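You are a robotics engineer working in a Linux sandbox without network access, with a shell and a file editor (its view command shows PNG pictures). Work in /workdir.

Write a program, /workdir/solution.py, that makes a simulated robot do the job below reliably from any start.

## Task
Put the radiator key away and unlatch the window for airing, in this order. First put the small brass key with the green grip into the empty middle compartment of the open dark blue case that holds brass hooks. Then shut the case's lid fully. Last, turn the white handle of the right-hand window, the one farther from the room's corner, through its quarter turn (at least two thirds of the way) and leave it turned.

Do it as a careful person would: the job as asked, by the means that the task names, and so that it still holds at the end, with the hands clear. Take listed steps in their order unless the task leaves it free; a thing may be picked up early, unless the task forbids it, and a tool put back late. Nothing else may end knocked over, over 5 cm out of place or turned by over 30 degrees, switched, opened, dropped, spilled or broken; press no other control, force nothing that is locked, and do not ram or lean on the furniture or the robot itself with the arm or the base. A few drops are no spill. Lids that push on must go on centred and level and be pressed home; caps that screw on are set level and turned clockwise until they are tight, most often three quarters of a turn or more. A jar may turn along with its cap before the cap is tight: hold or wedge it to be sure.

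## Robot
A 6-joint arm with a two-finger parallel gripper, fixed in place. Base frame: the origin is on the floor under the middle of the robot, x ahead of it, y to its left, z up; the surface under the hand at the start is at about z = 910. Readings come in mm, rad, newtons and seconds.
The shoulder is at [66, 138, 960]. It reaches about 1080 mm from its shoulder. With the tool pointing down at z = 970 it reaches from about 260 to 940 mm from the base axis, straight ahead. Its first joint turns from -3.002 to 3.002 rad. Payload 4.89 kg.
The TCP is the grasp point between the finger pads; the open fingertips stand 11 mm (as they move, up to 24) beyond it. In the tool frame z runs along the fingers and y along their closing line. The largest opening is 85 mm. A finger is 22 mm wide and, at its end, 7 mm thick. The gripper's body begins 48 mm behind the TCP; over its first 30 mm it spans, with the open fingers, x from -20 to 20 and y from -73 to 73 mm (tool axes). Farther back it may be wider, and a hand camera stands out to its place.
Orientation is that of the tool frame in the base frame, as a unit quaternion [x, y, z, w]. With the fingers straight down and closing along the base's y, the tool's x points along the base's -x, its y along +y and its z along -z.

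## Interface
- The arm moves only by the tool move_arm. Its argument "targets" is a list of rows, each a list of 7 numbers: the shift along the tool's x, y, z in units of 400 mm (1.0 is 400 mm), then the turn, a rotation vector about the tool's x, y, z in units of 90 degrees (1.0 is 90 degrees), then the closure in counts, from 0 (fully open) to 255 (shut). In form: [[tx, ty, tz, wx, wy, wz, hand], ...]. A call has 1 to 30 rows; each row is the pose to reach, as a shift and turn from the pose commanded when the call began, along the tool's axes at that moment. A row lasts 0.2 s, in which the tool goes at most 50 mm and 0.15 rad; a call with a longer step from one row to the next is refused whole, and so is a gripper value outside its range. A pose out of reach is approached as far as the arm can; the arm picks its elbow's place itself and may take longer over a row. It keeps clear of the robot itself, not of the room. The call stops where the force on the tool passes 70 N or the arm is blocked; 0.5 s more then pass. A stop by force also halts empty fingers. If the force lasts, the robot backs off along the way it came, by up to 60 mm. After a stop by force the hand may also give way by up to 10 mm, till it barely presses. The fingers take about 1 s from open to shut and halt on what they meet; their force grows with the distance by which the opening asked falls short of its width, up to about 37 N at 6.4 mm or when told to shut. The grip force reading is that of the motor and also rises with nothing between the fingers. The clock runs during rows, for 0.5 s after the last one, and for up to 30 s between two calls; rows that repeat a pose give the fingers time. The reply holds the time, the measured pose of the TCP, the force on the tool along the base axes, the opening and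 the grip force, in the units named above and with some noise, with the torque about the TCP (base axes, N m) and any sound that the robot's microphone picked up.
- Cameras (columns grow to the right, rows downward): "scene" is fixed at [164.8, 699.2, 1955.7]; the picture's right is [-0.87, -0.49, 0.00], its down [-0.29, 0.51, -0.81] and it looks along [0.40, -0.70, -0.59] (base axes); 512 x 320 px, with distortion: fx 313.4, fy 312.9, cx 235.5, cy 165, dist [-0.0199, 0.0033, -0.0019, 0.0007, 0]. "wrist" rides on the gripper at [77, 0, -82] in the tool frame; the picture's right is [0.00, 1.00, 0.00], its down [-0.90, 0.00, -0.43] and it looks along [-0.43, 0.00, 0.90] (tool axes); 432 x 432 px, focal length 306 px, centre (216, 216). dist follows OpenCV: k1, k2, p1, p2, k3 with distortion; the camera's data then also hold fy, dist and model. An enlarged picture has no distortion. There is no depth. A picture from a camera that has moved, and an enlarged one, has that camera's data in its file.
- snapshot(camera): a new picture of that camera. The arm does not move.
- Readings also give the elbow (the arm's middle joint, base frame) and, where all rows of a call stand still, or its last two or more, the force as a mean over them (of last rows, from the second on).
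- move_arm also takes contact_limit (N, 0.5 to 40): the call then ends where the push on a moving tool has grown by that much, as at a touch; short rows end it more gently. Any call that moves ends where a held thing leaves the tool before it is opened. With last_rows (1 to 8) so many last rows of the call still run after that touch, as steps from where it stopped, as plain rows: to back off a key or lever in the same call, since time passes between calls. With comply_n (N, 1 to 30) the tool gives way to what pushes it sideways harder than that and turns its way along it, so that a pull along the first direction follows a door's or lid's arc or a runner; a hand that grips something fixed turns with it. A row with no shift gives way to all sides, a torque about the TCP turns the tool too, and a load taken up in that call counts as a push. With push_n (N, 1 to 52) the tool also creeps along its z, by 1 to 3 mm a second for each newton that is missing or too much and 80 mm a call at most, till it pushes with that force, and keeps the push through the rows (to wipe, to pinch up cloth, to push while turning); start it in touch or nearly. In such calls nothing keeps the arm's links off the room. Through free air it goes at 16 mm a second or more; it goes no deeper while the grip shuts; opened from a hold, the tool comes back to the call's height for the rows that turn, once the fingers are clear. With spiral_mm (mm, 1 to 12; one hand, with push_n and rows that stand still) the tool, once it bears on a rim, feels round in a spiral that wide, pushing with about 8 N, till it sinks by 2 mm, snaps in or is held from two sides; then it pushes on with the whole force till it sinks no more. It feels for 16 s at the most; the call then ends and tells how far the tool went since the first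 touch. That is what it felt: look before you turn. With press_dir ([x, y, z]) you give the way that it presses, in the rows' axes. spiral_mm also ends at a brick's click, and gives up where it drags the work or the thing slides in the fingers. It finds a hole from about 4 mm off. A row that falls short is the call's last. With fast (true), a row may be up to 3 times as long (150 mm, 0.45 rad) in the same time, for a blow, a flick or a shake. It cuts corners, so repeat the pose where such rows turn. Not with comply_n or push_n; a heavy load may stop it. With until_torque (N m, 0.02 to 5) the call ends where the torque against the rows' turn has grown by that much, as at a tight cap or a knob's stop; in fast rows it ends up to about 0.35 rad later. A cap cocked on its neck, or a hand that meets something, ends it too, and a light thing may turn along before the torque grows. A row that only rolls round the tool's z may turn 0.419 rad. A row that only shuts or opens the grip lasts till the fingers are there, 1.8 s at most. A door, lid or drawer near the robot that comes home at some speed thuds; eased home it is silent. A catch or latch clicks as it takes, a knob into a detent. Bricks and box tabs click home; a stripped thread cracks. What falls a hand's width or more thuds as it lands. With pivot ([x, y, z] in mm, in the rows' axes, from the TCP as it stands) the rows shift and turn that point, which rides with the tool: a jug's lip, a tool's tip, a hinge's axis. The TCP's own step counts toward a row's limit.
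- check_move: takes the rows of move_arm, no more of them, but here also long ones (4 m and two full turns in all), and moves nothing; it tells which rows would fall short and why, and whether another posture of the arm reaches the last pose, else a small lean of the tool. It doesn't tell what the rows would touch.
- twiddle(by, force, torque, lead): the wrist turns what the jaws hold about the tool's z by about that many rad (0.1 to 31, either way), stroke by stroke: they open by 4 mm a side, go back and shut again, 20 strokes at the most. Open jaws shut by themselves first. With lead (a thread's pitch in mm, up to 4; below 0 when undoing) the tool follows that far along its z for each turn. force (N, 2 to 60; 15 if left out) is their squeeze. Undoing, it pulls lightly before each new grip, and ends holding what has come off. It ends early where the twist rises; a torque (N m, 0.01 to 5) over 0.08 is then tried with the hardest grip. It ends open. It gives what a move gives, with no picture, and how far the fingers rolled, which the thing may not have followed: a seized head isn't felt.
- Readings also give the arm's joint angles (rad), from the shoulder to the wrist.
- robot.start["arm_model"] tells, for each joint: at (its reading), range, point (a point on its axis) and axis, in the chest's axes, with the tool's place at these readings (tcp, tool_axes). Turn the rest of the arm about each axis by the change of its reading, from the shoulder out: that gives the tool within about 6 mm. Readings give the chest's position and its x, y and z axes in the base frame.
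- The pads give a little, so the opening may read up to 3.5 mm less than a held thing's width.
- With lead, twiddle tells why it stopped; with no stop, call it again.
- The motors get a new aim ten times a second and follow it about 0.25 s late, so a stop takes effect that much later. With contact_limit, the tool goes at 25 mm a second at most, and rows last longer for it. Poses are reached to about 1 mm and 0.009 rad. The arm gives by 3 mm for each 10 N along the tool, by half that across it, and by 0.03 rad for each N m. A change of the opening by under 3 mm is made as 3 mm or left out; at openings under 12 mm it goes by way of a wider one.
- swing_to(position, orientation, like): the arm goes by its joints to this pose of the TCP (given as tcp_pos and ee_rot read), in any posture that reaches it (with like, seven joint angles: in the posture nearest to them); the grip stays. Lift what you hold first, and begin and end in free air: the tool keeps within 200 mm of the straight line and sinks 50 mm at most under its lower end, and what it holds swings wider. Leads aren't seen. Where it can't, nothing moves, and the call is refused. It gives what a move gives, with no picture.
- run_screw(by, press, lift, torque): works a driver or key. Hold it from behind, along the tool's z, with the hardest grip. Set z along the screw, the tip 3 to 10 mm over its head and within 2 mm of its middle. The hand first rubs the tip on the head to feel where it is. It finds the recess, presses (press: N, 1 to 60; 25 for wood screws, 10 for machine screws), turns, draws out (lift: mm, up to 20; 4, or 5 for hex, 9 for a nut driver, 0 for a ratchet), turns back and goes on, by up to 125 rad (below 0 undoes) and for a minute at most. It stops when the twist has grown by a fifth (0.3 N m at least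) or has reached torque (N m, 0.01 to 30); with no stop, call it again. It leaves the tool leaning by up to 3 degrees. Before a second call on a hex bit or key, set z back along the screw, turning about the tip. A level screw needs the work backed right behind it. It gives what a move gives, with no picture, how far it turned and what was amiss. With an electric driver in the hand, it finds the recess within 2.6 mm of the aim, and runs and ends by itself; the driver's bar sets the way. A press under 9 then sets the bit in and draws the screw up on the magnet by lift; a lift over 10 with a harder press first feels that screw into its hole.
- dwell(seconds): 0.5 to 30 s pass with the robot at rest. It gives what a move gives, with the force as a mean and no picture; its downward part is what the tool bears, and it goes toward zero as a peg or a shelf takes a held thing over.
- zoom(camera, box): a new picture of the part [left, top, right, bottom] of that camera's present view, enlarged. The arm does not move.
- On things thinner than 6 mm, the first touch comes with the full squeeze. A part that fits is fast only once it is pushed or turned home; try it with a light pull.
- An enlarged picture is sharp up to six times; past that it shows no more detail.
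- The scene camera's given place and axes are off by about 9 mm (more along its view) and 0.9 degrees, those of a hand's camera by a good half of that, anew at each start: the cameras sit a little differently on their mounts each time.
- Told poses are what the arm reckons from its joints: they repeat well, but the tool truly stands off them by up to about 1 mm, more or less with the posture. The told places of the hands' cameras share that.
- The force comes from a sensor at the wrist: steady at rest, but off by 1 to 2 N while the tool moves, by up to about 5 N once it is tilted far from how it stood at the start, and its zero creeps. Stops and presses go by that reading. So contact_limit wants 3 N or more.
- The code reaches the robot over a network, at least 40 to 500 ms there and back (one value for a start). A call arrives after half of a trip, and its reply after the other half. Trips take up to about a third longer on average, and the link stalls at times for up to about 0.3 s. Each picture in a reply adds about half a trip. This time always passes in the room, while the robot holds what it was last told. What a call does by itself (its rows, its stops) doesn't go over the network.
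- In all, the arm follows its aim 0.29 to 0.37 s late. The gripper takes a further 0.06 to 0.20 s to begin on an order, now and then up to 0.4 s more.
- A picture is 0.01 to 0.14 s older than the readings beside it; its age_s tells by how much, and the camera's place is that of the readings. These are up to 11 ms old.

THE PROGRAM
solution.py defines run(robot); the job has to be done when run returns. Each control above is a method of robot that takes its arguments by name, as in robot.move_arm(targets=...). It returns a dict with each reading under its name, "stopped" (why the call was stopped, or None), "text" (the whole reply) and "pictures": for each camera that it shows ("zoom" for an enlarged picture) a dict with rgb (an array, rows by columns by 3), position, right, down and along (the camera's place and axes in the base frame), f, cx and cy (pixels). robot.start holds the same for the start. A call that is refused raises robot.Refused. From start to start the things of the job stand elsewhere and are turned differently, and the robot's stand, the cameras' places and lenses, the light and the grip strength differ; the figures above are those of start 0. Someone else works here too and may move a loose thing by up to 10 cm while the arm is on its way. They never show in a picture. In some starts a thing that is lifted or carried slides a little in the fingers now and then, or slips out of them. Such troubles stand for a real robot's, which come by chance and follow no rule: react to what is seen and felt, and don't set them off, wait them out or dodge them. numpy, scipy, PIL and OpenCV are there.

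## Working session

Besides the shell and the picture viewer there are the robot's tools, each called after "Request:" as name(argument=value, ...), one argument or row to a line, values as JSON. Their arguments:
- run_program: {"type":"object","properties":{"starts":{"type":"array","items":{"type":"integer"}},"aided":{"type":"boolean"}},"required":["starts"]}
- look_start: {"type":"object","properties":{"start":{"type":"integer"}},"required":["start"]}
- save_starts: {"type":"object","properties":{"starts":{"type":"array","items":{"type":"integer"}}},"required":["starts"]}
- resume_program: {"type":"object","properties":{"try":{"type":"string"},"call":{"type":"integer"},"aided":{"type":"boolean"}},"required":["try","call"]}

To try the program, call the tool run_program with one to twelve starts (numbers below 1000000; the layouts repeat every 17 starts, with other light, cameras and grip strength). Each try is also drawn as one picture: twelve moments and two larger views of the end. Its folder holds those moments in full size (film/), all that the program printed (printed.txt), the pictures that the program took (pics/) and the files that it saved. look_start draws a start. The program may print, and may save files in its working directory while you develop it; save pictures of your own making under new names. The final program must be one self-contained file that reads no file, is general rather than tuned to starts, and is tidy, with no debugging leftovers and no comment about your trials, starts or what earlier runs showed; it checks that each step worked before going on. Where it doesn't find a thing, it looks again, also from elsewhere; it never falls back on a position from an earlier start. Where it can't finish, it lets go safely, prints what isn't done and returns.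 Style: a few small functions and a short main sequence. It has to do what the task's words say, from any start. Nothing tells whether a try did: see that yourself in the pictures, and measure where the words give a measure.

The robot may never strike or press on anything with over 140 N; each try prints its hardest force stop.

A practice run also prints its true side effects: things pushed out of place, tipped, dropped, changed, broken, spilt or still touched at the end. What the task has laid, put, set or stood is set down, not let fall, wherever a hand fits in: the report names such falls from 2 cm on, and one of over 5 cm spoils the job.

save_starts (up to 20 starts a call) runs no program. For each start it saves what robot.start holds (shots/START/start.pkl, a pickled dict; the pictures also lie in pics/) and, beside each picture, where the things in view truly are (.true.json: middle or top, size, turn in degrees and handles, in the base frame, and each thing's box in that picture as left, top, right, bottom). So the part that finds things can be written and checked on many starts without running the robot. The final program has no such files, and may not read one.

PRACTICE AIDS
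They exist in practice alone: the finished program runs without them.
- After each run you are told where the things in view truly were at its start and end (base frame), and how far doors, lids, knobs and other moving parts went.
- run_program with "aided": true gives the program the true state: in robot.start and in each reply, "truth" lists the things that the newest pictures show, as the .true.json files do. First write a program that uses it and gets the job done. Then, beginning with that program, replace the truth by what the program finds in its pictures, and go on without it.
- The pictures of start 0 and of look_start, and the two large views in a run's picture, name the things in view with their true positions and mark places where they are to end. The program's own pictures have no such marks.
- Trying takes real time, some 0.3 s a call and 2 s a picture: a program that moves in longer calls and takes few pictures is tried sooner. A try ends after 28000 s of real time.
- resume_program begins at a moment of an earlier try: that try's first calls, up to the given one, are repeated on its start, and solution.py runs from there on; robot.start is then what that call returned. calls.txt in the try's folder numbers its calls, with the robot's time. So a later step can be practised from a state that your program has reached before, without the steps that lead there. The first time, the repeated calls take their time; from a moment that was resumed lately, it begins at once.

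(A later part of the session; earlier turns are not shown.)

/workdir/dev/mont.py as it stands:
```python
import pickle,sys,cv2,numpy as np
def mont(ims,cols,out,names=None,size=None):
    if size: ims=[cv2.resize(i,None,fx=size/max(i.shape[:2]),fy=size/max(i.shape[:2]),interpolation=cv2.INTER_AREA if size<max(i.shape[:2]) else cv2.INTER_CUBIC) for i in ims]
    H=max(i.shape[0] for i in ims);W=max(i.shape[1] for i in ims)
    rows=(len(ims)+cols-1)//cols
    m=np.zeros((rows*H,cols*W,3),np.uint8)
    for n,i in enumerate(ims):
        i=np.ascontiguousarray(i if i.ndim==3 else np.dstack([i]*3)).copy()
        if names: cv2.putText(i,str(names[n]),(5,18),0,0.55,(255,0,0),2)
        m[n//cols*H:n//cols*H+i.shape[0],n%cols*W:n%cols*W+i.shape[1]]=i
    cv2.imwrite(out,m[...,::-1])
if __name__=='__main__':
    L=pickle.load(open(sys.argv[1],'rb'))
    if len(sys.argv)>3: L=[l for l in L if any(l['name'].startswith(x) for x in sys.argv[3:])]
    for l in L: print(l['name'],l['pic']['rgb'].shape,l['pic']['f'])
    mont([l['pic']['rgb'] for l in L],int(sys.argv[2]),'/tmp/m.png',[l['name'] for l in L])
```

View /tmp/m.png

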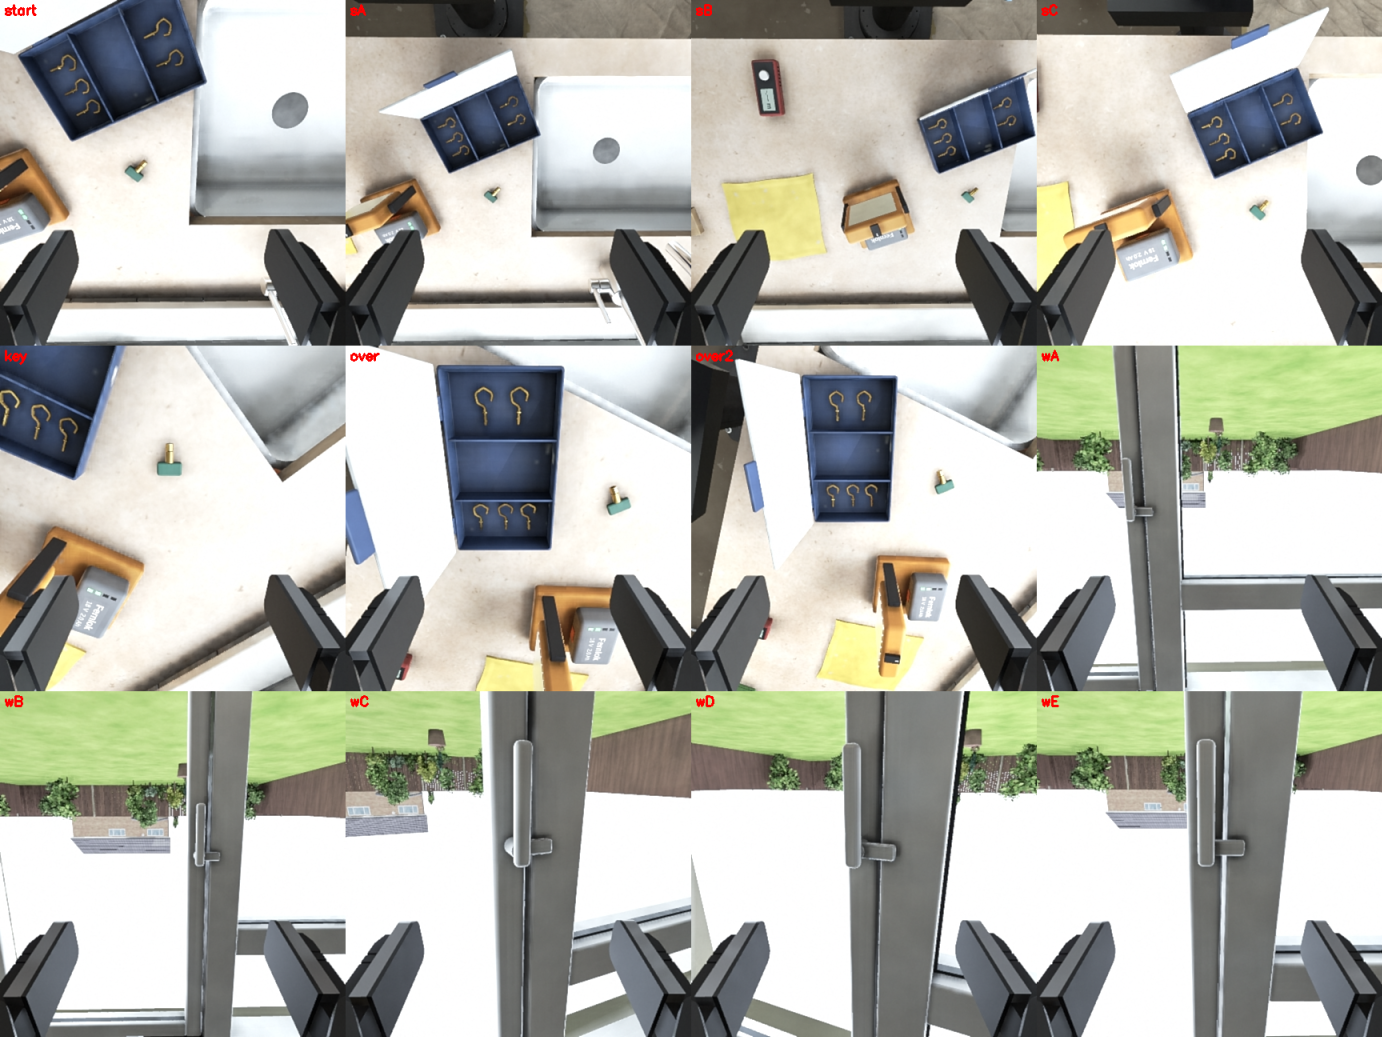

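Request:
run_program(
  starts=[23,24,25,26,27,28,29,30,31,32,33],
  aided=true,
)

```text
start 23: the program ran to its end; ended at 34 s after 25 calls; force stops 0; side effects: none; picture: runs/006_start23/film.png
truly, at the start (base frame, mm): radiator key middle [522.0, 96.0, 915.0], turned 19.0 degrees; hook case middle [435.0, -67.0, 928.0], turned -104.0 degrees; hook case lid middle [512.0, -87.0, 1016.0], turned to 100.0 degrees (shut 0.0, open 115.0); second window handle middle [1018.0, 32.0, 1448.0], turned to 0.0 degrees (shut 0.0, open 90.0); work light switch middle [611.0, -114.0, 1084.0], turned to -7.0 degrees (shut -7.0, open 7.0); cup hook middle [486.0, -6.0, 917.0], turned -107.0 degrees; cup hook middle [451.0, 2.0, 917.0], turned -104.0 degrees; cup hook middle [420.0, 10.0, 917.0], turned -102.0 degrees; work light middle [662.0, -96.0, 995.0], turned -70.0 degrees; battery pack middle [688.0, -86.0, 953.0], turned -70.0 degrees
truly, at the end (base frame, mm): radiator key middle [522.0, 96.0, 915.0], turned 19.0 degrees; hook case middle [435.0, -67.0, 928.0], turned -104.0 degrees; hook case lid middle [512.0, -87.0, 1016.0], turned to 100.0 degrees (shut 0.0, open 115.0); second window handle middle [1018.0, 32.0, 1448.0], turned to 0.0 degrees (shut 0.0, open 90.0); second window middle [1066.0, -192.0, 1459.0], turned to 0.0 degrees (shut 0.0, open 55.0)
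truly, parts that move: hook case lid turns from 0 (shut) to 115 (open) degrees: 100 at the start, 100 to 100 on the way, 100 at the end; second window handle turns from 0 (shut) to 90 (open) degrees: 0 at the start, 0 to 0 on the way, 0 at the end; work light switch turns from -7 (shut) to 7 (open) degrees: -7 at the start, -7 to -7 on the way, -7 at the end; laser measure key slides from 0 (shut) to 4 (open) mm: -0 at the start, -0 to -0 on the way, -0 at the end; second window turns from 0 (shut) to 55 (open) degrees: 0 at the start, 0 to 0 on the way, 0 at the end

start 24: the program ran to its end; ended at 29 s after 25 calls; force stops 0; side effects: none; picture: runs/006_start24/film.png
truly, at the start (base frame, mm): radiator key middle [496.0, 9.0, 915.0], turned -17.0 degrees; hook case middle [375.0, -136.0, 928.0], turned 18.0 degrees; hook case lid middle [350.0, -60.0, 1016.0], turned to 100.0 degrees (shut 0.0, open 115.0); second window handle middle [1018.0, 32.0, 1448.0], turned to 0.0 degrees (shut 0.0, open 90.0); work light switch middle [611.0, -114.0, 1084.0], turned to -7.0 degrees (shut -7.0, open 7.0); work light middle [662.0, -96.0, 995.0], turned -70.0 degrees; battery pack middle [688.0, -86.0, 953.0], turned -70.0 degrees; cup hook middle [450.0, -131.0, 917.0], turned 16.0 degrees
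truly, at the end (base frame, mm): radiator key middle [496.0, 9.0, 915.0], turned -17.0 degrees; hook case middle [375.0, -136.0, 928.0], turned 18.0 degrees; hook case lid middle [350.0, -60.0, 1016.0], turned to 100.0 degrees (shut 0.0, open 115.0); second window handle middle [1018.0, 32.0, 1448.0], turned to 0.0 degrees (shut 0.0, open 90.0); second window middle [1066.0, -192.0, 1459.0], turned to 0.0 degrees (shut 0.0, open 55.0)
truly, parts that move: hook case lid turns from 0 (shut) to 115 (open) degrees: 100 at the start, 100 to 100 on the way, 100 at the end; second window handle turns from 0 (shut) to 90 (open) degrees: 0 at the start, 0 to 0 on the way, 0 at the end; work light switch turns from -7 (shut) to 7 (open) degrees: -7 at the start, -7 to -7 on the way, -7 at the end; laser measure key slides from 0 (shut) to 4 (open) mm: -0 at the start, -0 to -0 on the way, -0 at the end; second window turns from 0 (shut) to 55 (open) degrees: 0 at the start, 0 to 0 on the way, 0 at the end

start 25: the program ran to its end; ended at 37 s after 25 calls; force stops 0; side effects: none; picture: runs/006_start25/film.png
truly, at the start (base frame, mm): radiator key middle [452.0, 136.0, 915.0], turned -174.0 degrees; hook case middle [427.0, -70.0, 928.0], turned 41.0 degrees; hook case lid middle [374.0, -10.0, 1016.0], turned to 100.0 degrees (shut 0.0, open 115.0); second window handle middle [1018.0, 82.0, 1448.0], turned to 0.0 degrees (shut 0.0, open 90.0); work light switch middle [611.0, -64.0, 1084.0], turned to -7.0 degrees (shut -7.0, open 7.0); work light middle [662.0, -46.0, 995.0], turned -70.0 degrees; cup hook middle [467.0, -7.0, 917.0], turned 42.0 degrees; cup hook middle [494.0, -36.0, 917.0], turned 39.0 degrees; battery pack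 middle [688.0, -36.0, 953.0], turned -70.0 degrees
truly, at the end (base frame, mm): hook case middle [427.0, -70.0, 928.0], turned 41.0 degrees; hook case lid middle [374.0, -10.0, 1016.0], turned to 100.0 degrees (shut 0.0, open 115.0); second window handle middle [1018.0, 82.0, 1448.0], turned to 0.0 degrees (shut 0.0, open 90.0); second window middle [1066.0, -142.0, 1459.0], turned to 0.0 degrees (shut 0.0, open 55.0)
truly, parts that move: hook case lid turns from 0 (shut) to 115 (open) degrees: 100 at the start, 100 to 100 on the way, 100 at the end; second window handle turns from 0 (shut) to 90 (open) degrees: 0 at the start, 0 to 0 on the way, 0 at the end; work light switch turns from -7 (shut) to 7 (open) degrees: -7 at the start, -7 to -7 on the way, -7 at the end; second window turns from 0 (shut) to 55 (open) degrees: 0 at the start, 0 to 0 on the way, 0 at the end

start 26: the program ran to its end; ended at 27 s after 25 calls; force stops 0; side effects: none; picture: runs/006_start26/film.png
truly, at the start (base frame, mm): radiator key middle [312.0, 182.0, 915.0], turned 7.0 degrees; hook case middle [382.0, 42.0, 928.0], turned 16.0 degrees; hook case lid middle [365.0, 102.0, 1017.0], turned to 86.1 degrees (shut 0.0, open 115.0); second window handle middle [1018.0, 132.0, 1448.0], turned to 0.0 degrees (shut 0.0, open 90.0); work light switch middle [611.0, -14.0, 1084.0], turned to -7.0 degrees (shut -7.0, open 7.0); cup hook middle [457.0, 43.0, 917.0], turned 13.0 degrees; work light middle [662.0, 4.0, 995.0], turned -70.0 degrees; battery pack middle [688.0, 14.0, 953.0], turned -70.0 degrees
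truly, at the end (base frame, mm): radiator key middle [312.0, 182.0, 915.0], turned 7.0 degrees; hook case middle [382.0, 42.0, 928.0], turned 16.0 degrees; hook case lid middle [365.0, 102.0, 1017.0], turned to 86.1 degrees (shut 0.0, open 115.0); second window handle middle [1018.0, 132.0, 1448.0], turned to 0.0 degrees (shut 0.0, open 90.0); second window middle [1066.0, -92.0, 1459.0], turned to 0.0 degrees (shut 0.0, open 55.0)
truly, parts that move: hook case lid turns from 0 (shut) to 115 (open) degrees: 86.1 at the start, 86.1 to 86.1 on the way, 86.1 at the end; second window handle turns from 0 (shut) to 90 (open) degrees: 0 at the start, 0 to 0 on the way, 0 at the end; work light switch turns from -7 (shut) to 7 (open) degrees: -7 at the start, -7 to -7 on the way, -7 at the end; second window turns from 0 (shut) to 55 (open) degrees: 0 at the start, 0 to 0 on the way, 0 at the end

start 27: the program ran to its end; ended at 36 s after 25 calls; force stops 0; side effects: none; picture: runs/006_start27/film.png
truly, at the start (base frame, mm): radiator key middle [388.0, -63.0, 915.0], turned -171.0 degrees; hook case middle [340.0, -216.0, 928.0], turned -89.0 degrees; hook case lid middle [420.0, -215.0, 1016.0], turned to 100.0 degrees (shut 0.0, open 115.0); second window handle middle [1018.0, 32.0, 1448.0], turned to 0.0 degrees (shut 0.0, open 90.0); work light switch middle [611.0, -114.0, 1084.0], turned to -7.0 degrees (shut -7.0, open 7.0); work light middle [662.0, -96.0, 995.0], turned -70.0 degrees; battery pack middle [688.0, -86.0, 953.0], turned -70.0 degrees; cup hook middle [373.0, -144.0, 917.0], turned -92.0 degrees
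truly, at the end (base frame, mm): radiator key middle [388.0, -63.0, 915.0], turned -171.0 degrees; hook case middle [340.0, -216.0, 928.0], turned -89.0 degrees; hook case lid middle [420.0, -215.0, 1016.0], turned to 100.0 degrees (shut 0.0, open 115.0); second window handle middle [1018.0, 32.0, 1448.0], turned to 0.0 degrees (shut 0.0, open 90.0); second window middle [1066.0, -192.0, 1459.0], turned to 0.0 degrees (shut 0.0, open 55.0)
truly, parts that move: hook case lid turns from 0 (shut) to 115 (open) degrees: 100 at the start, 100 to 100 on the way, 100 at the end; second window handle turns from 0 (shut) to 90 (open) degrees: 0 at the start, 0 to 0 on the way, 0 at the end; work light switch turns from -7 (shut) to 7 (open) degrees: -7 at the start, -7 to -7 on the way, -7 at the end; laser measure key slides from 0 (shut) to 4 (open) mm: -0 at the start, -0 to -0 on the way, -0 at the end; damp meter switch turns from -7 (shut) to 7 (open) degrees: -7 at the start, -7 to -7 on the way, -7 at the end; second window turns from 0 (shut) to 55 (open) degrees: 0 at the start, 0 to 0 on the way, 0 at the end

start 28: the program ran to its end; ended at 27 s after 25 calls; force stops 0; side effects: none; picture: runs/006_start28/film.png
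truly, at the start (base frame, mm): radiator key middle [621.0, 101.0, 915.0], turned 18.0 degrees; hook case middle [376.0, -142.0, 928.0], turned -180.0 degrees; hook case lid middle [376.0, -222.0, 1016.0], turned to 100.0 degrees (shut 0.0, open 115.0); second window handle middle [1018.0, 32.0, 1448.0], turned to 0.0 degrees (shut 0.0, open 90.0); work light middle [662.0, -96.0, 995.0], turned -70.0 degrees; battery pack middle [688.0, -86.0, 953.0], turned -70.0 degrees; cup hook middle [447.0, -108.0, 917.0], turned -177.0 degrees; cup hook middle [447.0, -141.0, 917.0], turned -180.0 degrees
truly, at the end (base frame, mm): radiator key middle [621.0, 101.0, 915.0], turned 18.0 degrees; hook case middle [376.0, -142.0, 928.0], turned -180.0 degrees; hook case lid middle [376.0, -222.0, 1016.0], turned to 100.0 degrees (shut 0.0, open 115.0); second window handle middle [1018.0, 32.0, 1448.0], turned to 0.0 degrees (shut 0.0, open 90.0); second window middle [1066.0, -192.0, 1459.0], turned to 0.0 degrees (shut 0.0, open 55.0)
truly, parts that move: hook case lid turns from 0 (shut) to 115 (open) degrees: 100 at the start, 100 to 100 on the way, 100 at the end; second window handle turns from 0 (shut) to 90 (open) degrees: 0 at the start, 0 to 0 on the way, 0 at the end; work light switch turns from -7 (shut) to 7 (open) degrees: -7 at the start, -7 to -7 on the way, -7 at the end; sink tap turns from 0 (shut) to 60 (open) degrees: 0 at the start, 0 to 0 on the way, 0 at the end; second window turns from 0 (shut) to 55 (open) degrees: 0 at the start, 0 to 0 on the way, 0 at the end

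start 29: the program ran to its end; ended at 30 s after 25 calls; force stops 0; side effects: none; picture: runs/006_start29/film.png
truly, at the start (base frame, mm): radiator key middle [360.0, 19.0, 915.0], turned -4.0 degrees; hook case middle [378.0, -204.0, 928.0], turned -7.0 degrees; hook case lid middle [387.0, -125.0, 1016.0], turned to 100.0 degrees (shut 0.0, open 115.0); second window handle middle [1018.0, 32.0, 1448.0], turned to 0.0 degrees (shut 0.0, open 90.0); work light switch middle [611.0, -114.0, 1084.0], turned to -7.0 degrees (shut -7.0, open 7.0); work light middle [662.0, -96.0, 995.0], turned -70.0 degrees; battery pack middle [688.0, -86.0, 953.0], turned -70.0 degrees
truly, at the end (base frame, mm): radiator key middle [360.0, 19.0, 915.0], turned -4.0 degrees; hook case middle [378.0, -204.0, 928.0], turned -7.0 degrees; hook case lid middle [387.0, -125.0, 1016.0], turned to 100.0 degrees (shut 0.0, open 115.0); second window handle middle [1018.0, 32.0, 1448.0], turned to 0.0 degrees (shut 0.0, open 90.0); second window middle [1066.0, -192.0, 1459.0], turned to 0.0 degrees (shut 0.0, open 55.0)
truly, parts that move: hook case lid turns from 0 (shut) to 115 (open) degrees: 100 at the start, 100 to 100 on the way, 100 at the end; second window handle turns from 0 (shut) to 90 (open) degrees: 0 at the start, 0 to 0 on the way, 0 at the end; work light switch turns from -7 (shut) to 7 (open) degrees: -7 at the start, -7 to -7 on the way, -7 at the end; second window turns from 0 (shut) to 55 (open) degrees: 0 at the start, 0 to 0 on the way, 0 at the end

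start 30: the program ran to its end; ended at 34 s after 25 calls; force stops 0; side effects: none; picture: runs/006_start30/film.png
truly, at the start (base frame, mm): radiator key middle [533.0, 296.0, 915.0], turned 159.0 degrees; hook case middle [417.0, -33.0, 928.0], turned 148.0 degrees; hook case lid middle [374.0, -100.0, 1016.0], turned to 100.0 degrees (shut 0.0, open 115.0); second window handle middle [1018.0, 182.0, 1448.0], turned to 0.0 degrees (shut 0.0, open 90.0); work light switch middle [611.0, 36.0, 1084.0], turned to -7.0 degrees (shut -7.0, open 7.0); work light middle [662.0, 54.0, 995.0], turned -70.0 degrees; battery pack middle [688.0, 64.0, 953.0], turned -70.0 degrees; cup hook middle [366.0, 22.0, 917.0], turned 146.0 degrees; cup hook middle [495.0, -42.0, 917.0], turned 150.0 degrees; cup hook middle [477.0, -70.0, 917.0], turned 148.0 degrees
truly, at the end (base frame, mm): radiator key middle [533.0, 296.0, 915.0], turned 159.0 degrees; hook case middle [417.0, -33.0, 928.0], turned 148.0 degrees; hook case lid middle [374.0, -100.0, 1016.0], turned to 100.0 degrees (shut 0.0, open 115.0); second window handle middle [1018.0, 182.0, 1448.0], turned to 0.0 degrees (shut 0.0, open 90.0); second window middle [1066.0, -42.0, 1459.0], turned to 0.0 degrees (shut 0.0, open 55.0)
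truly, parts that move: hook case lid turns from 0 (shut) to 115 (open) degrees: 100 at the start, 100 to 100 on the way, 100 at the end; second window handle turns from 0 (shut) to 90 (open) degrees: 0 at the start, 0 to 0 on the way, 0 at the end; work light switch turns from -7 (shut) to 7 (open) degrees: -7 at the start, -7 to -7 on the way, -7 at the end; sink tap turns from 0 (shut) to 60 (open) degrees: 0 at the start, 0 to 0 on the way, 0 at the end; laser measure key slides from 0 (shut) to 4 (open) mm: -0 at the start, -0 to -0 on the way, -0 at the end; second window turns from 0 (shut) to 55 (open) degrees: 0 at the start, 0 to 0 on the way, 0 at the end

start 31: the program ran to its end; ended at 33 s after 25 calls; force stops 0; side effects: none; picture: runs/006_start31/film.png
truly, at the start (base frame, mm): radiator key middle [425.0, 130.0, 915.0], turned 40.0 degrees; hook case middle [445.0, -93.0, 928.0], turned -67.0 degrees; hook case lid middle [519.0, -62.0, 1016.0], turned to 100.0 degrees (shut 0.0, open 115.0); second window handle middle [1018.0, 132.0, 1448.0], turned to 0.0 degrees (shut 0.0, open 90.0); work light switch middle [611.0, -14.0, 1084.0], turned to -7.0 degrees (shut -7.0, open 7.0); work light middle [662.0, 4.0, 995.0], turned -70.0 degrees; battery pack middle [688.0, 14.0, 953.0], turned -70.0 degrees; cup hook middle [449.0, -14.0, 917.0], turned -70.0 degrees; cup hook middle [417.0, -28.0, 917.0], turned -67.0 degrees; cup hook middle [387.0, -41.0, 917.0], turned -65.0 degrees
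truly, at the end (base frame, mm): radiator key middle [425.0, 130.0, 915.0], turned 40.0 degrees; hook case middle [445.0, -93.0, 928.0], turned -67.0 degrees; hook case lid middle [519.0, -62.0, 1016.0], turned to 100.0 degrees (shut 0.0, open 115.0); second window handle middle [1018.0, 132.0, 1448.0], turned to 0.0 degrees (shut 0.0, open 90.0); second window middle [1066.0, -92.0, 1459.0], turned to 0.0 degrees (shut 0.0, open 55.0)
truly, parts that move: hook case lid turns from 0 (shut) to 115 (open) degrees: 100 at the start, 100 to 100 on the way, 100 at the end; second window handle turns from 0 (shut) to 90 (open) degrees: 0 at the start, 0 to 0 on the way, 0 at the end; work light switch turns from -7 (shut) to 7 (open) degrees: -7 at the start, -7 to -7 on the way, -7 at the end; laser measure key slides from 0 (shut) to 4 (open) mm: -0 at the start, -0 to -0 on the way, -0 at the end; second window turns from 0 (shut) to 55 (open) degrees: 0 at the start, 0 to 0 on the way, 0 at the end

start 32: the program ran to its end; ended at 35 s after 25 calls; force stops 0; side effects: none; picture: runs/006_start32/film.png
truly, at the start (base frame, mm): radiator key middle [417.0, 17.0, 915.0], turned 107.0 degrees; hook case middle [406.0, -301.0, 928.0], turned 92.0 degrees; hook case lid middle [326.0, -304.0, 1016.0], turned to 100.0 degrees (shut 0.0, open 115.0); second window handle middle [1018.0, 32.0, 1448.0], turned to 0.0 degrees (shut 0.0, open 90.0); work light switch middle [611.0, -114.0, 1084.0], turned to -7.0 degrees (shut -7.0, open 7.0); work light middle [662.0, -96.0, 995.0], turned -70.0 degrees; battery pack middle [688.0, -86.0, 953.0], turned -70.0 degrees
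truly, at the end (base frame, mm): radiator key middle [417.0, 17.0, 915.0], turned 107.0 degrees; hook case middle [406.0, -301.0, 928.0], turned 92.0 degrees; hook case lid middle [326.0, -304.0, 1016.0], turned to 100.0 degrees (shut 0.0, open 115.0); second window handle middle [1018.0, 32.0, 1448.0], turned to 0.0 degrees (shut 0.0, open 90.0); second window middle [1066.0, -192.0, 1459.0], turned to 0.0 degrees (shut 0.0, open 55.0)
truly, parts that move: hook case lid turns from 0 (shut) to 115 (open) degrees: 100 at the start, 100 to 100 on the way, 100 at the end; second window handle turns from 0 (shut) to 90 (open) degrees: 0 at the start, 0 to 0 on the way, 0 at the end; work light switch turns from -7 (shut) to 7 (open) degrees: -7 at the start, -7 to -7 on the way, -7 at the end; laser measure key slides from 0 (shut) to 4 (open) mm: -0 at the start, -0 to -0 on the way, -0 at the end; damp meter switch turns from -7 (shut) to 7 (open) degrees: -7 at the start, -7 to -7 on the way, -7 at the end; second window turns from 0 (shut) to 55 (open) degrees: 0 at the start, 0 to 0 on the way, 0 at the end

start 33: the program ran to its end; ended at 30 s after 25 calls; force stops 0; side effects: none; picture: runs/006_start33/film.png
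truly, at the start (base frame, mm): radiator key middle [606.0, 251.0, 915.0], turned 97.0 degrees; hook case middle [368.0, 61.0, 928.0], turned -136.0 degrees; hook case lid middle [423.0, 3.0, 1016.0], turned to 100.0 degrees (shut 0.0, open 115.0); second window handle middle [968.0, 182.0, 1448.0], turned to 0.0 degrees (shut 0.0, open 90.0); work light switch middle [561.0, 36.0, 1084.0], turned to -7.0 degrees (shut -7.0, open 7.0); cup hook middle [396.0, 134.0, 917.0], turned -134.0 degrees; cup hook middle [418.0, 111.0, 917.0], turned -136.0 degrees; cup hook middle [443.0, 86.0, 917.0], turned -139.0 degrees; cup hook middle [303.0, 25.0, 917.0], turned -138.0 degrees; work light middle [612.0, 54.0, 995.0], turned -70.0 degrees; cup hook middle [331.0, -4.0, 917.0], turned -135.0 degrees; battery pack middle [638.0, 64.0, 953.0], turned -70.0 degrees
truly, at the end (base frame, mm): radiator key middle [606.0, 251.0, 915.0], turned 97.0 degrees; hook case middle [368.0, 61.0, 928.0], turned -136.0 degrees; hook case lid middle [423.0, 3.0, 1016.0], turned to 100.0 degrees (shut 0.0, open 115.0); second window handle middle [968.0, 182.0, 1448.0], turned to 0.0 degrees (shut 0.0, open 90.0); second window middle [1016.0, -42.0, 1459.0], turned to 0.0 degrees (shut 0.0, open 55.0)
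truly, parts that move: hook case lid turns from 0 (shut) to 115 (open) degrees: 100 at the start, 100 to 100 on the way, 100 at the end; second window handle turns from 0 (shut) to 90 (open) degrees: 0 at the start, 0 to 0 on the way, 0 at the end; work light switch turns from -7 (shut) to 7 (open) degrees: -7 at the start, -7 to -7 on the way, -7 at the end; sink tap turns from 0 (shut) to 60 (open) degrees: 0 at the start, 0 to 0 on the way, 0 at the end; second window turns from 0 (shut) to 55 (open) degrees: 0 at the start, 0 to 0 on the way, 0 at the end
```

```bash
cd /workdir; cat > dev/data.py <<'E'
import pickle,glob,numpy as np,cv2,sys,json
from scipy.spatial.transform import Rotation
np.set_printoptions(precision=2,suppress=True,linewidth=160)
sys.path.insert(0,'/workdir/dev')
from mont import mont
def sets():
    out={}
    for f in glob.glob('/workdir/runs/00[56]_start*/log.pkl'):
        s=int(f.split('_start')[1].split('/')[0]); out[s]={l['name']:l for l in pickle.load(open(f,'rb'))}
    return dict(sorted(out.items()))
def truth(s,name):
    for c in ('scene','wrist'):
        for t in json.load(open(f'/workdir/shots/{s%17}/pics/000_{c}.true.json'))['things']:
            if t['name']==name: return t
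def rot(v): return Rotation.from_rotvec(v).as_matrix()
def cam(pic,x=np.zeros(6)):
    A=np.column_stack([pic['right'],pic['down'],pic['along']]);U,_,V=np.linalg.svd(A);A=U@V
    return np.array(pic['position'])+A@x[:3],A@rot(x[3:])
E
cat > dev/ba.py <<'E'
from data import *
from scipy.optimize import least_squares
import itertools
D=sets();res={}
sift=cv2.SIFT_create(contrastThreshold=0.015)
for s,L in D.items():
    names=['start','sA','sB','sC','key','over','over2']
    F={}
    for n in names:
        g=cv2.cvtColor(L[n]['pic']['rgb'],cv2.COLOR_RGB2GRAY);m=np.full(g.shape,255,np.uint8);m[255:,:150]=0;m[255:,290:]=0;m[400:]=0
        F[n]=sift.detectAndCompute(g,m)
    M=[]
    for a,b in itertools.combinations(names,2):
        ms=cv2.BFMatcher().knnMatch(F[a][1],F[b][1],k=2)
        ms=[m for m,n in ms if m.distance<0.7*n.distance]
        if ms: M.append((a,b,np.array([F[a][0][m.queryIdx].pt for m in ms])-0.25,np.array([F[b][0][m.trainIdx].pt for m in ms])-0.25))
    def r(x,prior=True):
        out=[]
        for a,b,ua,ub in M:
            pa,Ra=cam(L[a]['pic'],x[:6]*[1,1,1,.001,.001,.001]);pb,Rb=cam(L[b]['pic'],x[:6]*[1,1,1,.001,.001,.001]);f=306.5
            da=np.c_[(ua-215.5)/f,np.ones(len(ua))]@Ra.T;db=np.c_[(ub-215.5)/f,np.ones(len(ub))]@Rb.T
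            t=(pb-pa)/np.linalg.norm(pb-pa)
            e=(np.cross(da,db)@t);na=np.cross(t,db)@Ra;nb=np.cross(t,da)@Rb
            out.append(f*e/np.sqrt((na[:,:2]**2).sum(1)+(nb[:,:2]**2).sum(1)))
        return np.concatenate(out+[x[:3]/10,x[3:6]/15])
    x=np.zeros(6)
    for sc in (4,1,0.4): o=least_squares(r,x,loss='cauchy',f_scale=sc);x=o.x
    e=np.abs(r(x)[:-6]);cov=np.linalg.inv(o.jac.T@o.jac)*0.3**2
    print(s,x,len(e),(e<1).sum(),np.median(e).round(2),np.sqrt(np.diag(cov)))
    res[s]=x*[1,1,1,.001,.001,.001]
pickle.dump(res,open('/workdir/dev/ba.pkl','wb'))
E
cd dev; time python3 ba.py; python3 - <<'E'
from data import *
D=sets()
ims=[]
for s in (0,1,27,31):
    L=D[s];m=np.max([L[n]['pic']['rgb'] for n in('start','sA','sB','sC')],0)
    ims.append(cv2.resize((255*(m[250:]/255.)**.6).astype(np.uint8),None,fx=1.7,fy=1.7))
mont(ims,2,'/tmp/m.png')
E
```

```text
0 [ -3.05  -0.18 -10.47  -1.84  -8.44  -5.47] 260 84 12.9 [3.34 1.5  1.05 1.21 0.89 0.9 ]
1 [ 2.31 -4.84  6.35 -3.72  8.57 -1.98] 498 240 1.11 [0.04 0.27 0.57 0.29 0.38 0.58]
2 [ 1.17  4.21 -0.93  8.02 10.98 -5.93] 568 237 2.45 [0.34 0.54 0.61 0.86 0.78 0.6 ]
3 [-2.73 -2.06  0.89  5.88  2.82 -2.64] 486 191 4.47 [1.6  1.03 0.51 0.84 0.75 0.67]
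4 [ -0.38   0.6    1.79 -14.38  -5.66  -4.41] 416 158 7.34 [0.19 0.49 0.54 0.88 0.44 0.49]
5 [ 1.87  1.01  0.03  1.92 -2.71  0.71] 402 126 6.46 [0.38 0.73 0.89 1.15 0.86 0.9 ]
23 [ 5.67 -2.95  5.26  5.34  3.73 -3.49] 375 126 3.92 [0.47 0.57 0.79 0.84 0.95 1.15]
24 [  5.97  -1.17   7.42  -1.51 -10.86 -11.86] 417 132 9.08 [0.71 0.58 0.97 0.61 0.89 1.12]
25 [-4.06 -0.31  7.49  3.39 -0.02 -8.82] 498 203 2.39 [0.48 0.53 0.57 0.86 0.78 0.75]
26 [-0.91  0.58 -2.48 -5.87 -0.75 -2.94] 403 130 11.56 [1.06 0.94 0.63 1.13 0.87 0.71]
27 [-3.51  3.07 -9.3  -5.74  7.46  0.6 ] 506 157 9.78 [0.25 0.57 1.01 0.62 0.5  0.96]
28 [ 8.53  0.46  5.75 -1.72 -6.93  5.03] 283 119 2.23 [1.79 1.32 1.02 1.28 1.02 0.74]
29 [ -0.71   1.18  -5.55  -5.4   -5.27 -13.41] 382 146 3.62 [2.47 1.46 0.85 1.13 0.9  0.72]
30 [ 4.61 -3.57 11.68  3.73  0.36 -3.56] 471 231 1.13 [0.37 0.58 0.45 0.81 0.61 0.45]
31 [-0.43 -0.04  0.28 10.19  3.81 -4.96] 369 156 3.08 [0.33 0.57 0.69 0.84 0.7  0.6 ]
32 [ 1.15  2.03  7.83  9.   -0.7  -6.94] 343 152 2.34 [0.51 0.71 0.81 1.14 0.9  0.68]
33 [-0.95 -4.17  7.35 -4.75  1.1   4.3 ] 350 143 2.68 [0.52 0.52 0.7  0.99 0.91 0.69]
real	0m25.680s
user	0m28.016s
sys	0m1.212s
```

View /tmp/m.png

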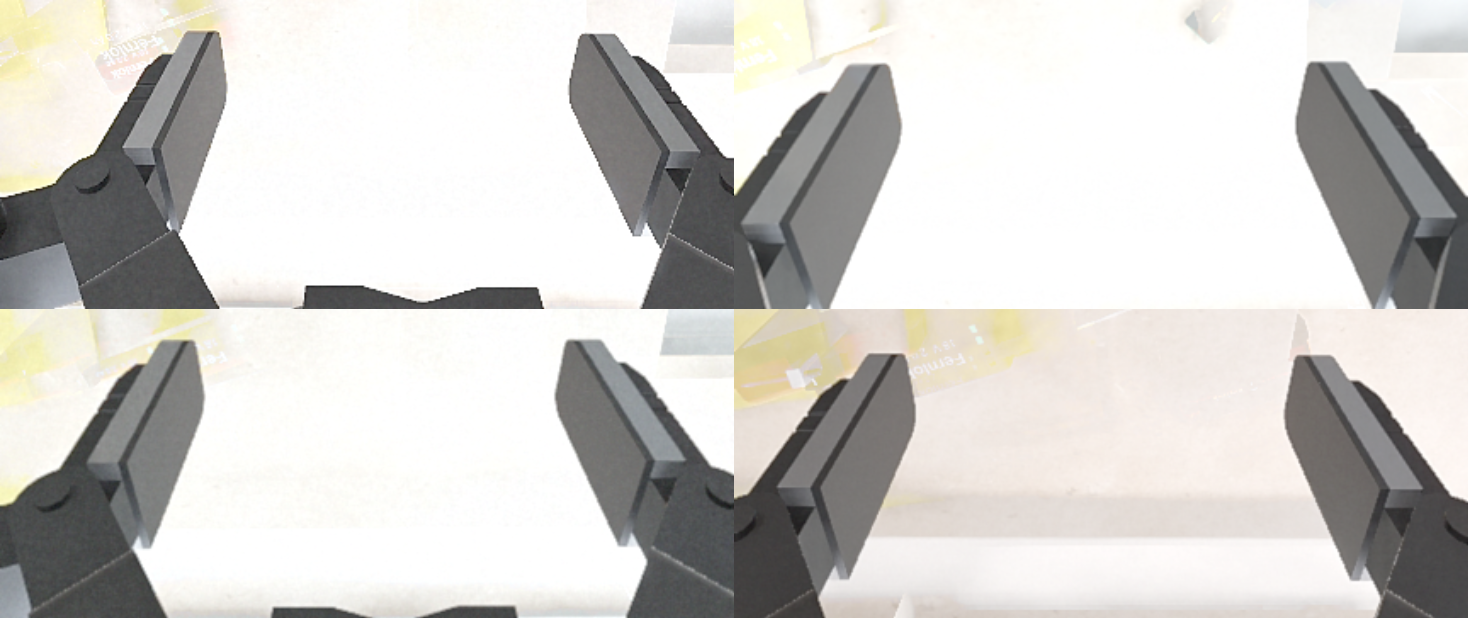

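```bash
cd /workdir/dev; cat > fing.py <<'E'
from data import *
from scipy.optimize import least_squares
D=sets();B=pickle.load(open('ba.pkl','rb'))
def marks(ims):
    g=np.max([cv2.GaussianBlur(i,(0,0),0.7).max(2) for i in ims],0).astype(np.float32)
    g=cv2.resize(g,None,fx=3,fy=3,interpolation=cv2.INTER_LINEAR)
    m=(g<0.6*np.median(g)).astype(np.uint8);m[:720]=0
    m=cv2.morphologyEx(m,cv2.MORPH_OPEN,np.ones((9,9),np.uint8))
    n,lab=cv2.connectedComponents(m)
    out=[]
    for side in (0,1):
        col=lab[-60:,:200] if side==0 else lab[-60:,-200:]
        k=np.bincount(col[col>0]).argmax()
        v,u=np.nonzero(lab==k);sel=(u<648) if side==0 else (u>=648);v,u=v[sel],u[sel]
        top=v.min();u=u[v<top+210]
        out+= [top/3,(u.max()+1)/3 if side==0 else u.min()/3]
    return np.array(out)
M={s:marks([L[n]['pic']['rgb'] for n in('start','sA','sB','sC')]) for s,L in D.items()}
def pred(s,x,g):
    l=D[s]['sA'];p,A=cam(l['pic'],x);P=np.array([[g[0],-46,g[1]],[g[2],-g[4],g[3]],[g[0],46,g[1]],[g[2],g[4],g[3]]])@l['R'].T+l['p']
    c=(P-p)@A;uv=c[:,:2]/c[:,2:]*306.5+216
    return np.array([uv[0,1],uv[1,0],uv[2,1],uv[3,0]])
g0=np.array([11,11,-11,11,42.6])
o=least_squares(lambda g:np.concatenate([pred(s,B[s],g)-M[s] for s in D]+[(g-g0)*[.2,.2,.2,.2,5]]),g0,loss='soft_l1');g=o.x;print(g)
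for s in D:
    x=least_squares(lambda x:np.r_[(pred(s,x*[1,1,1,.001,.001,.001],g)-M[s])/0.4,x/[4,4,7,6,6,6]],np.zeros(6)).x*[1,1,1,.001,.001,.001]
    k=truth(s,'radiator key');ky=np.radians(k['yaw']);K=np.array(k['centre'])-11*np.array([np.cos(ky),np.sin(ky),0])
    es=[]
    for xx in (np.zeros(6),x,B[s]):
        l=D[s]['key'];im=l['pic']['rgb'].astype(float);m=(im[...,1]-im[...,0]>18)&(im[...,1]-im[...,2]>-5);m[260:]=0;m[:,:150]=0;m[:,300:]=0
        v,u=np.nonzero(m);p,A=cam(l['pic'],xx);d=A@[(u.mean()+.5-216)/306.5,(v.mean()+.5-216)/306.5,1];P=p+d*(915-p[2])/d[2]
        es.append((l['R'].T@(P-K))[:2])
    print(s,M[s],pred(s,B[s],g)-M[s],x[:3]-B[s][:3],*es)
E
python3 fing.py
```

```text
[ 5.64 15.52 -4.8  12.51 42.66]
0 [268.33 133.33 269.67 334.67] [ 1.27 -9.04  0.85 -9.36] [-4.62  0.7   0.2 ] [-2.2   9.44] [-0.64  0.35] [-0.42  3.5 ]
1 [287.67  98.33 286.33 330.33] [ 3.62 -7.44  5.28 -8.79] [-1.81  2.28  0.53] [-2.54 -3.95] [-1.05 -2.55] [-0.15  1.01]
2 [267.33 100.33 268.33 318.67] [-3.03  1.14 -3.24  0.43] [ 1.8  -2.15  0.67] [-0.27 -3.48] [-2.52 -0.79] [-1.67  0.76]
3 [280.67 112.67 281.67 336.33] [ 3.02 -0.32  2.5  -4.69] [-0.33  0.92  2.5 ] [-3.42  3.32] [-2.81 -0.5 ] [0.47 1.3 ]
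4 [267.67 106.67 269.33 328.33] [ 2.1   0.14  1.52 -1.06] [-0.79  2.37  0.2 ] [5.7  3.51] [2.04 1.41] [-0.09  1.05]
5 [272.33 104.   272.33 323.  ] [ 1.96 -1.48  1.76 -1.56] [-1.02  0.45  0.11] [ 0.13 -0.3 ] [-1.5   0.56] [-0.25  0.76]
23 [291.    85.67 291.   315.33] [-4.56  0.08 -4.16 -0.36] [ 0.29 -1.96  0.38] [-4.47 -6.45] [-0.19  0.07] [-0.8  0.3]
24 [277.67  90.   280.67 319.  ] [ 1.52 -3.69  2.66  0.87] [-1.65  0.49 -2.41] [ 1.66 -1.48] [1.33 2.12] [0.7  0.34]
25 [281.   108.67 283.67 342.67] [-0.66 -0.48 -1.5  -1.25] [ 0.09 -0.63  0.44] [-1.43  4.4 ] [-1.92 -1.38] [-1.5  -0.34]
26 [267.67 114.67 268.33 329.  ] [ 2.01 -4.04  2.23 -4.84] [-1.67  1.54  0.29] [2.63 3.45] [0.79 0.41] [0.62 2.11]
27 [268.33 120.   268.33 326.67] [-5.52  2.28 -5.97 -2.16] [ 1.24 -1.28  2.58] [1.35 1.92] [ 0.69 -0.51] [-1.82  1.03]
28 [282.  98. 281. 324.] [ -6.82 -15.43  -6.88 -11.61] [-6.13 -2.69 -2.11] [-0.51 -1.75] [1.18 1.28] [-2.76  4.95]
29 [264.67 119.67 268.   328.33] [ 0.29 -6.19 -0.21 -6.5 ] [-2.85  0.67  0.05] [1.05 6.06] [0.22 0.57] [-0.74  2.83]
30 [294.33  80.33 295.67 323.33] [-1.31  1.53 -1.93  1.54] [ 0.48 -0.82  0.08] [-2.58 -4.27] [-0.16  0.78] [-0.18  0.44]
31 [276.33 106.67 277.33 324.  ] [ 0.85 -1.57  0.51  0.9 ] [ 0.51 -1.15 -1.02] [-4.37 -1.29] [-2.93 -1.81] [-0.98 -0.83]
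32 [276.    96.67 277.33 330.  ] [-1.63 -2.78 -1.09 -1.24] [-0.65 -1.59 -0.47] [0.27 0.92] [-1.71  0.96] [-0.48  1.42]
33 [290.   101.67 289.67 331.  ] [-0.07  0.56 -0.78  3.34] [ 0.72  0.16 -1.59] [-1.55  0.86] [1.65 0.76] [-0.45  0.47]
```

```bash
cd /workdir/dev; cat > fing2.py <<'E'
from data import *
from scipy.optimize import least_squares
exec(open('fing.py').read().split('def pred')[0])
S=list(D)
obs={}
for s in S:
    k=truth(s,'radiator key');ky=np.radians(k['yaw']);obs[s]=[]
    for n in('start','sA','sB','sC','key','over','over2'):
        l=D[s][n];p,A=cam(l['pic']);K=np.array(k['centre'])-11*np.array([np.cos(ky),np.sin(ky),0]);c=(K-p)@A;uv=c[:2]/c[2]*306.5+216
        im=cv2.GaussianBlur(l['pic']['rgb'],(0,0),.7).astype(float);w=np.median(im.reshape(-1,3),0);im=im/w*200
        m=(im[...,1]-im[...,0]>18)&(im[...,1]-im[...,2]>-8);vv,uu=np.mgrid[:432,:432];m&=np.hypot(uu-uv[0],vv-uv[1])<40
        v,u=np.nonzero(m);area=len(u)*(c[2]/306.5)**2
        if 480<area<1100 and 20<u.mean()<412 and 20<v.mean()<260: obs[s].append((l,u.mean()+.5,v.mean()+.5,area))
print([len(o) for o in obs.values()],np.percentile([o[3] for s in S for o in obs[s]],[5,50,95]))
sc=np.array([1,1,1,.001,.001,.001])
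def pred(s,x,g):
    l=D[s]['sA'];p,A=cam(l['pic'],x);P=np.array([[g[0],-46,11],[g[1],-42.6,g[2]],[g[0],46,11],[g[1],42.6,g[2]]])@l['R'].T+l['p']
    c=(P-p)@A;uv=c[:,:2]/c[:,2:]*306.5+216
    return np.array([uv[0,1],uv[1,0],uv[2,1],uv[3,0]])
def res(z):
    g=z[:4];out=[(g[1:2]+10)]
    for i,s in enumerate(S):
        x=z[4+6*i:10+6*i];out+=[(pred(s,x*sc,g)-M[s])/.5,x/[4,4,7,6,6,6]]
        k=truth(s,'radiator key');ky=np.radians(k['yaw']);K=np.array(k['centre'])+g[3]*np.array([np.cos(ky),np.sin(ky),0])
        for l,u,v,_ in obs[s]:
            p,A=cam(l['pic'],x*sc);c=(K-p)@A;out.append((c[:2]/c[2]*306.5+216-[u,v])/.7)
    return np.concatenate(out)
o=least_squares(res,np.r_[11,-11,11,-11,np.zeros(6*len(S))],loss='soft_l1',max_nfev=15);print(o.x[:4],np.median(np.abs(o.fun)))
Xs=o.x[4:].reshape(-1,6);print(Xs.mean(0),Xs.std(0));print(np.abs(Xs).max(0))
pickle.dump({s:x*sc for s,x in zip(S,Xs)},open('cal.pkl','wb'))
E
python3 fing2.py
python3 - <<'E'
from data import *
D=sets();C=pickle.load(open('cal.pkl','rb'))
# rectified views of the handle (plane x=const) and lid plane, to read off sizes
def rect(l,x,O,U,V,w,h,k):
    p,A=cam(l['pic'],x);uu,vv=np.meshgrid((np.arange(w*k)+.5)/k,(np.arange(h*k)+.5)/k);P=O+uu[...,None]*U+vv[...,None]*V
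    c=(P-p)@A;m=(c[...,:2]/c[...,2:]*306.5+215.5).astype(np.float32);im=cv2.remap(l['pic']['rgb'],m[...,0],m[...,1],cv2.INTER_CUBIC)
    for a in range(0,w,10): im[:(12 if a%50==0 else 5),a*k]=(255,0,0)
    for a in range(0,h,10): im[a*k,:(12 if a%50==0 else 5)]=(255,0,0)
    return im
X,Y,Z=np.eye(3);ims=[]
for s,n in((1,'wC'),(1,'wE'),(1,'wD'),(27,'wC'),(27,'wE'),(27,'wD')):
    P=np.array(truth(s,'second window handle')['pivot']);ims.append(rect(D[s][n],C[s],P+[-24,50,50],-Y,-Z,80,160,3))
a=np.hstack(ims);ims=[]
for s,n in((1,'over2'),(1,'sC')):
    c=truth(s,'hook case');y=np.radians(c['yaw']);u=np.array([np.cos(y),np.sin(y),0]);v=np.cross(Z,u);c=np.array(c['centre']);c[2]=946
    th=np.radians(100);d=-v*np.cos(th)+Z*np.sin(th);H=c+67*v+2*Z
    if n=='over2': ims.append(rect(D[s][n],C[s],c-120*u-80*v,u,v,240,160,3))
    else: ims.append(rect(D[s][n],C[s],H-120*u,u,d,240,160,3))
cv2.imwrite('/tmp/m.png',np.vstack([a,np.hstack(ims)])[...,::-1])
E
```

```text
[3, 1, 3, 2, 4, 2, 4, 3, 4, 4, 1, 3, 1, 3, 3, 4, 2] [486.7  513.6  539.44]
[  8.98 -10.06   8.02 -11.61] 0.44722567557732873
[-0.11 -0.8   0.51  0.26 -0.86 -0.75] [3.64 2.34 5.29 1.88 1.57 1.08]
[ 7.9   5.07 10.3   3.5   3.57  2.07]
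```

View /tmp/m.png

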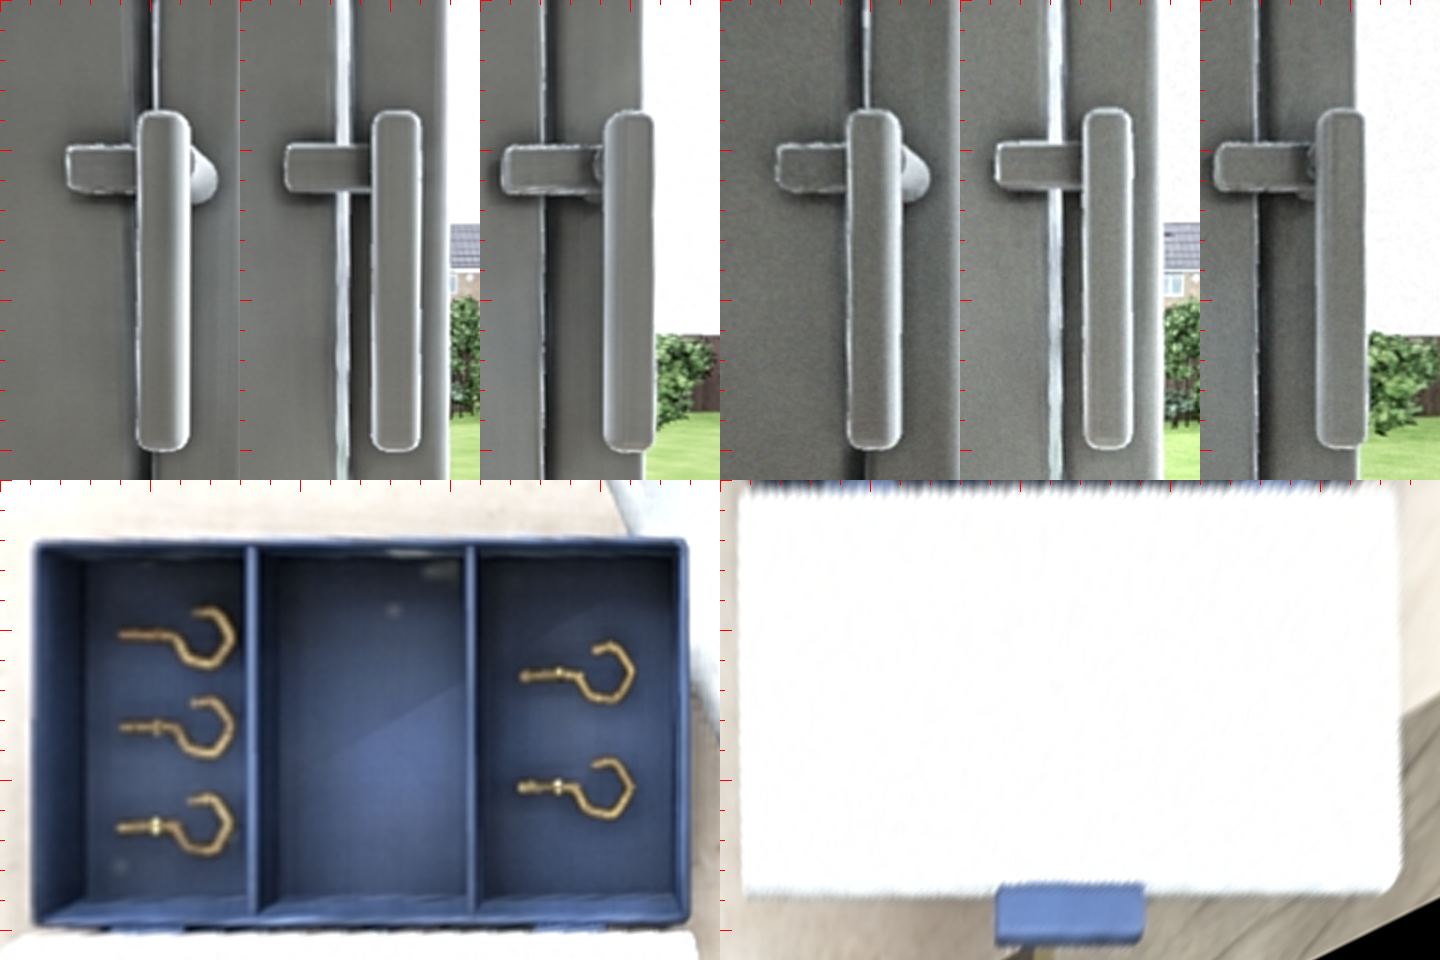

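Request:
save_starts(
  starts=[35,52,69,86,103,120,137,154,171,188,205,222,239,256,273,290,307,324,341,358],
)

```text
shots/35: start.pkl, pics/000_scene.true.json, pics/000_wrist.true.json
shots/52: start.pkl, pics/000_scene.true.json, pics/000_wrist.true.json
shots/69: start.pkl, pics/000_scene.true.json, pics/000_wrist.true.json
shots/86: start.pkl, pics/000_scene.true.json, pics/000_wrist.true.json
shots/103: start.pkl, pics/000_scene.true.json, pics/000_wrist.true.json
shots/120: start.pkl, pics/000_scene.true.json, pics/000_wrist.true.json
shots/137: start.pkl, pics/000_scene.true.json, pics/000_wrist.true.json
shots/154: start.pkl, pics/000_scene.true.json, pics/000_wrist.true.json
shots/171: start.pkl, pics/000_scene.true.json, pics/000_wrist.true.json
shots/188: start.pkl, pics/000_scene.true.json, pics/000_wrist.true.json
shots/205: start.pkl, pics/000_scene.true.json, pics/000_wrist.true.json
shots/222: start.pkl, pics/000_scene.true.json, pics/000_wrist.true.json
shots/239: start.pkl, pics/000_scene.true.json, pics/000_wrist.true.json
shots/256: start.pkl, pics/000_scene.true.json, pics/000_wrist.true.json
shots/273: start.pkl, pics/000_scene.true.json, pics/000_wrist.true.json
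shots/290: start.pkl, pics/000_scene.true.json, pics/000_wrist.true.json
shots/307: start.pkl, pics/000_scene.true.json, pics/000_wrist.true.json
shots/324: start.pkl, pics/000_scene.true.json, pics/000_wrist.true.json
shots/341: start.pkl, pics/000_scene.true.json, pics/000_wrist.true.json
shots/358: start.pkl, pics/000_scene.true.json, pics/000_wrist.true.json
```

Request:
save_starts(
  starts=[40,57,74,91,108,125,142,159,176,193,50,67,84,101,118,135,152,169,186,203],
)

```text
shots/40: start.pkl, pics/000_scene.true.json, pics/000_wrist.true.json
shots/57: start.pkl, pics/000_scene.true.json, pics/000_wrist.true.json
shots/74: start.pkl, pics/000_scene.true.json, pics/000_wrist.true.json
shots/91: start.pkl, pics/000_scene.true.json, pics/000_wrist.true.json
shots/108: start.pkl, pics/000_scene.true.json, pics/000_wrist.true.json
shots/125: start.pkl, pics/000_scene.true.json, pics/000_wrist.true.json
shots/142: start.pkl, pics/000_scene.true.json, pics/000_wrist.true.json
shots/159: start.pkl, pics/000_scene.true.json, pics/000_wrist.true.json
shots/176: start.pkl, pics/000_scene.true.json, pics/000_wrist.true.json
shots/193: start.pkl, pics/000_scene.true.json, pics/000_wrist.true.json
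shots/50: start.pkl, pics/000_scene.true.json, pics/000_wrist.true.json
shots/67: start.pkl, pics/000_scene.true.json, pics/000_wrist.true.json
shots/84: start.pkl, pics/000_scene.true.json, pics/000_wrist.true.json
shots/101: start.pkl, pics/000_scene.true.json, pics/000_wrist.true.json
shots/118: start.pkl, pics/000_scene.true.json, pics/000_wrist.true.json
shots/135: start.pkl, pics/000_scene.true.json, pics/000_wrist.true.json
shots/152: start.pkl, pics/000_scene.true.json, pics/000_wrist.true.json
shots/169: start.pkl, pics/000_scene.true.json, pics/000_wrist.true.json
shots/186: start.pkl, pics/000_scene.true.json, pics/000_wrist.true.json
shots/203: start.pkl, pics/000_scene.true.json, pics/000_wrist.true.json
```

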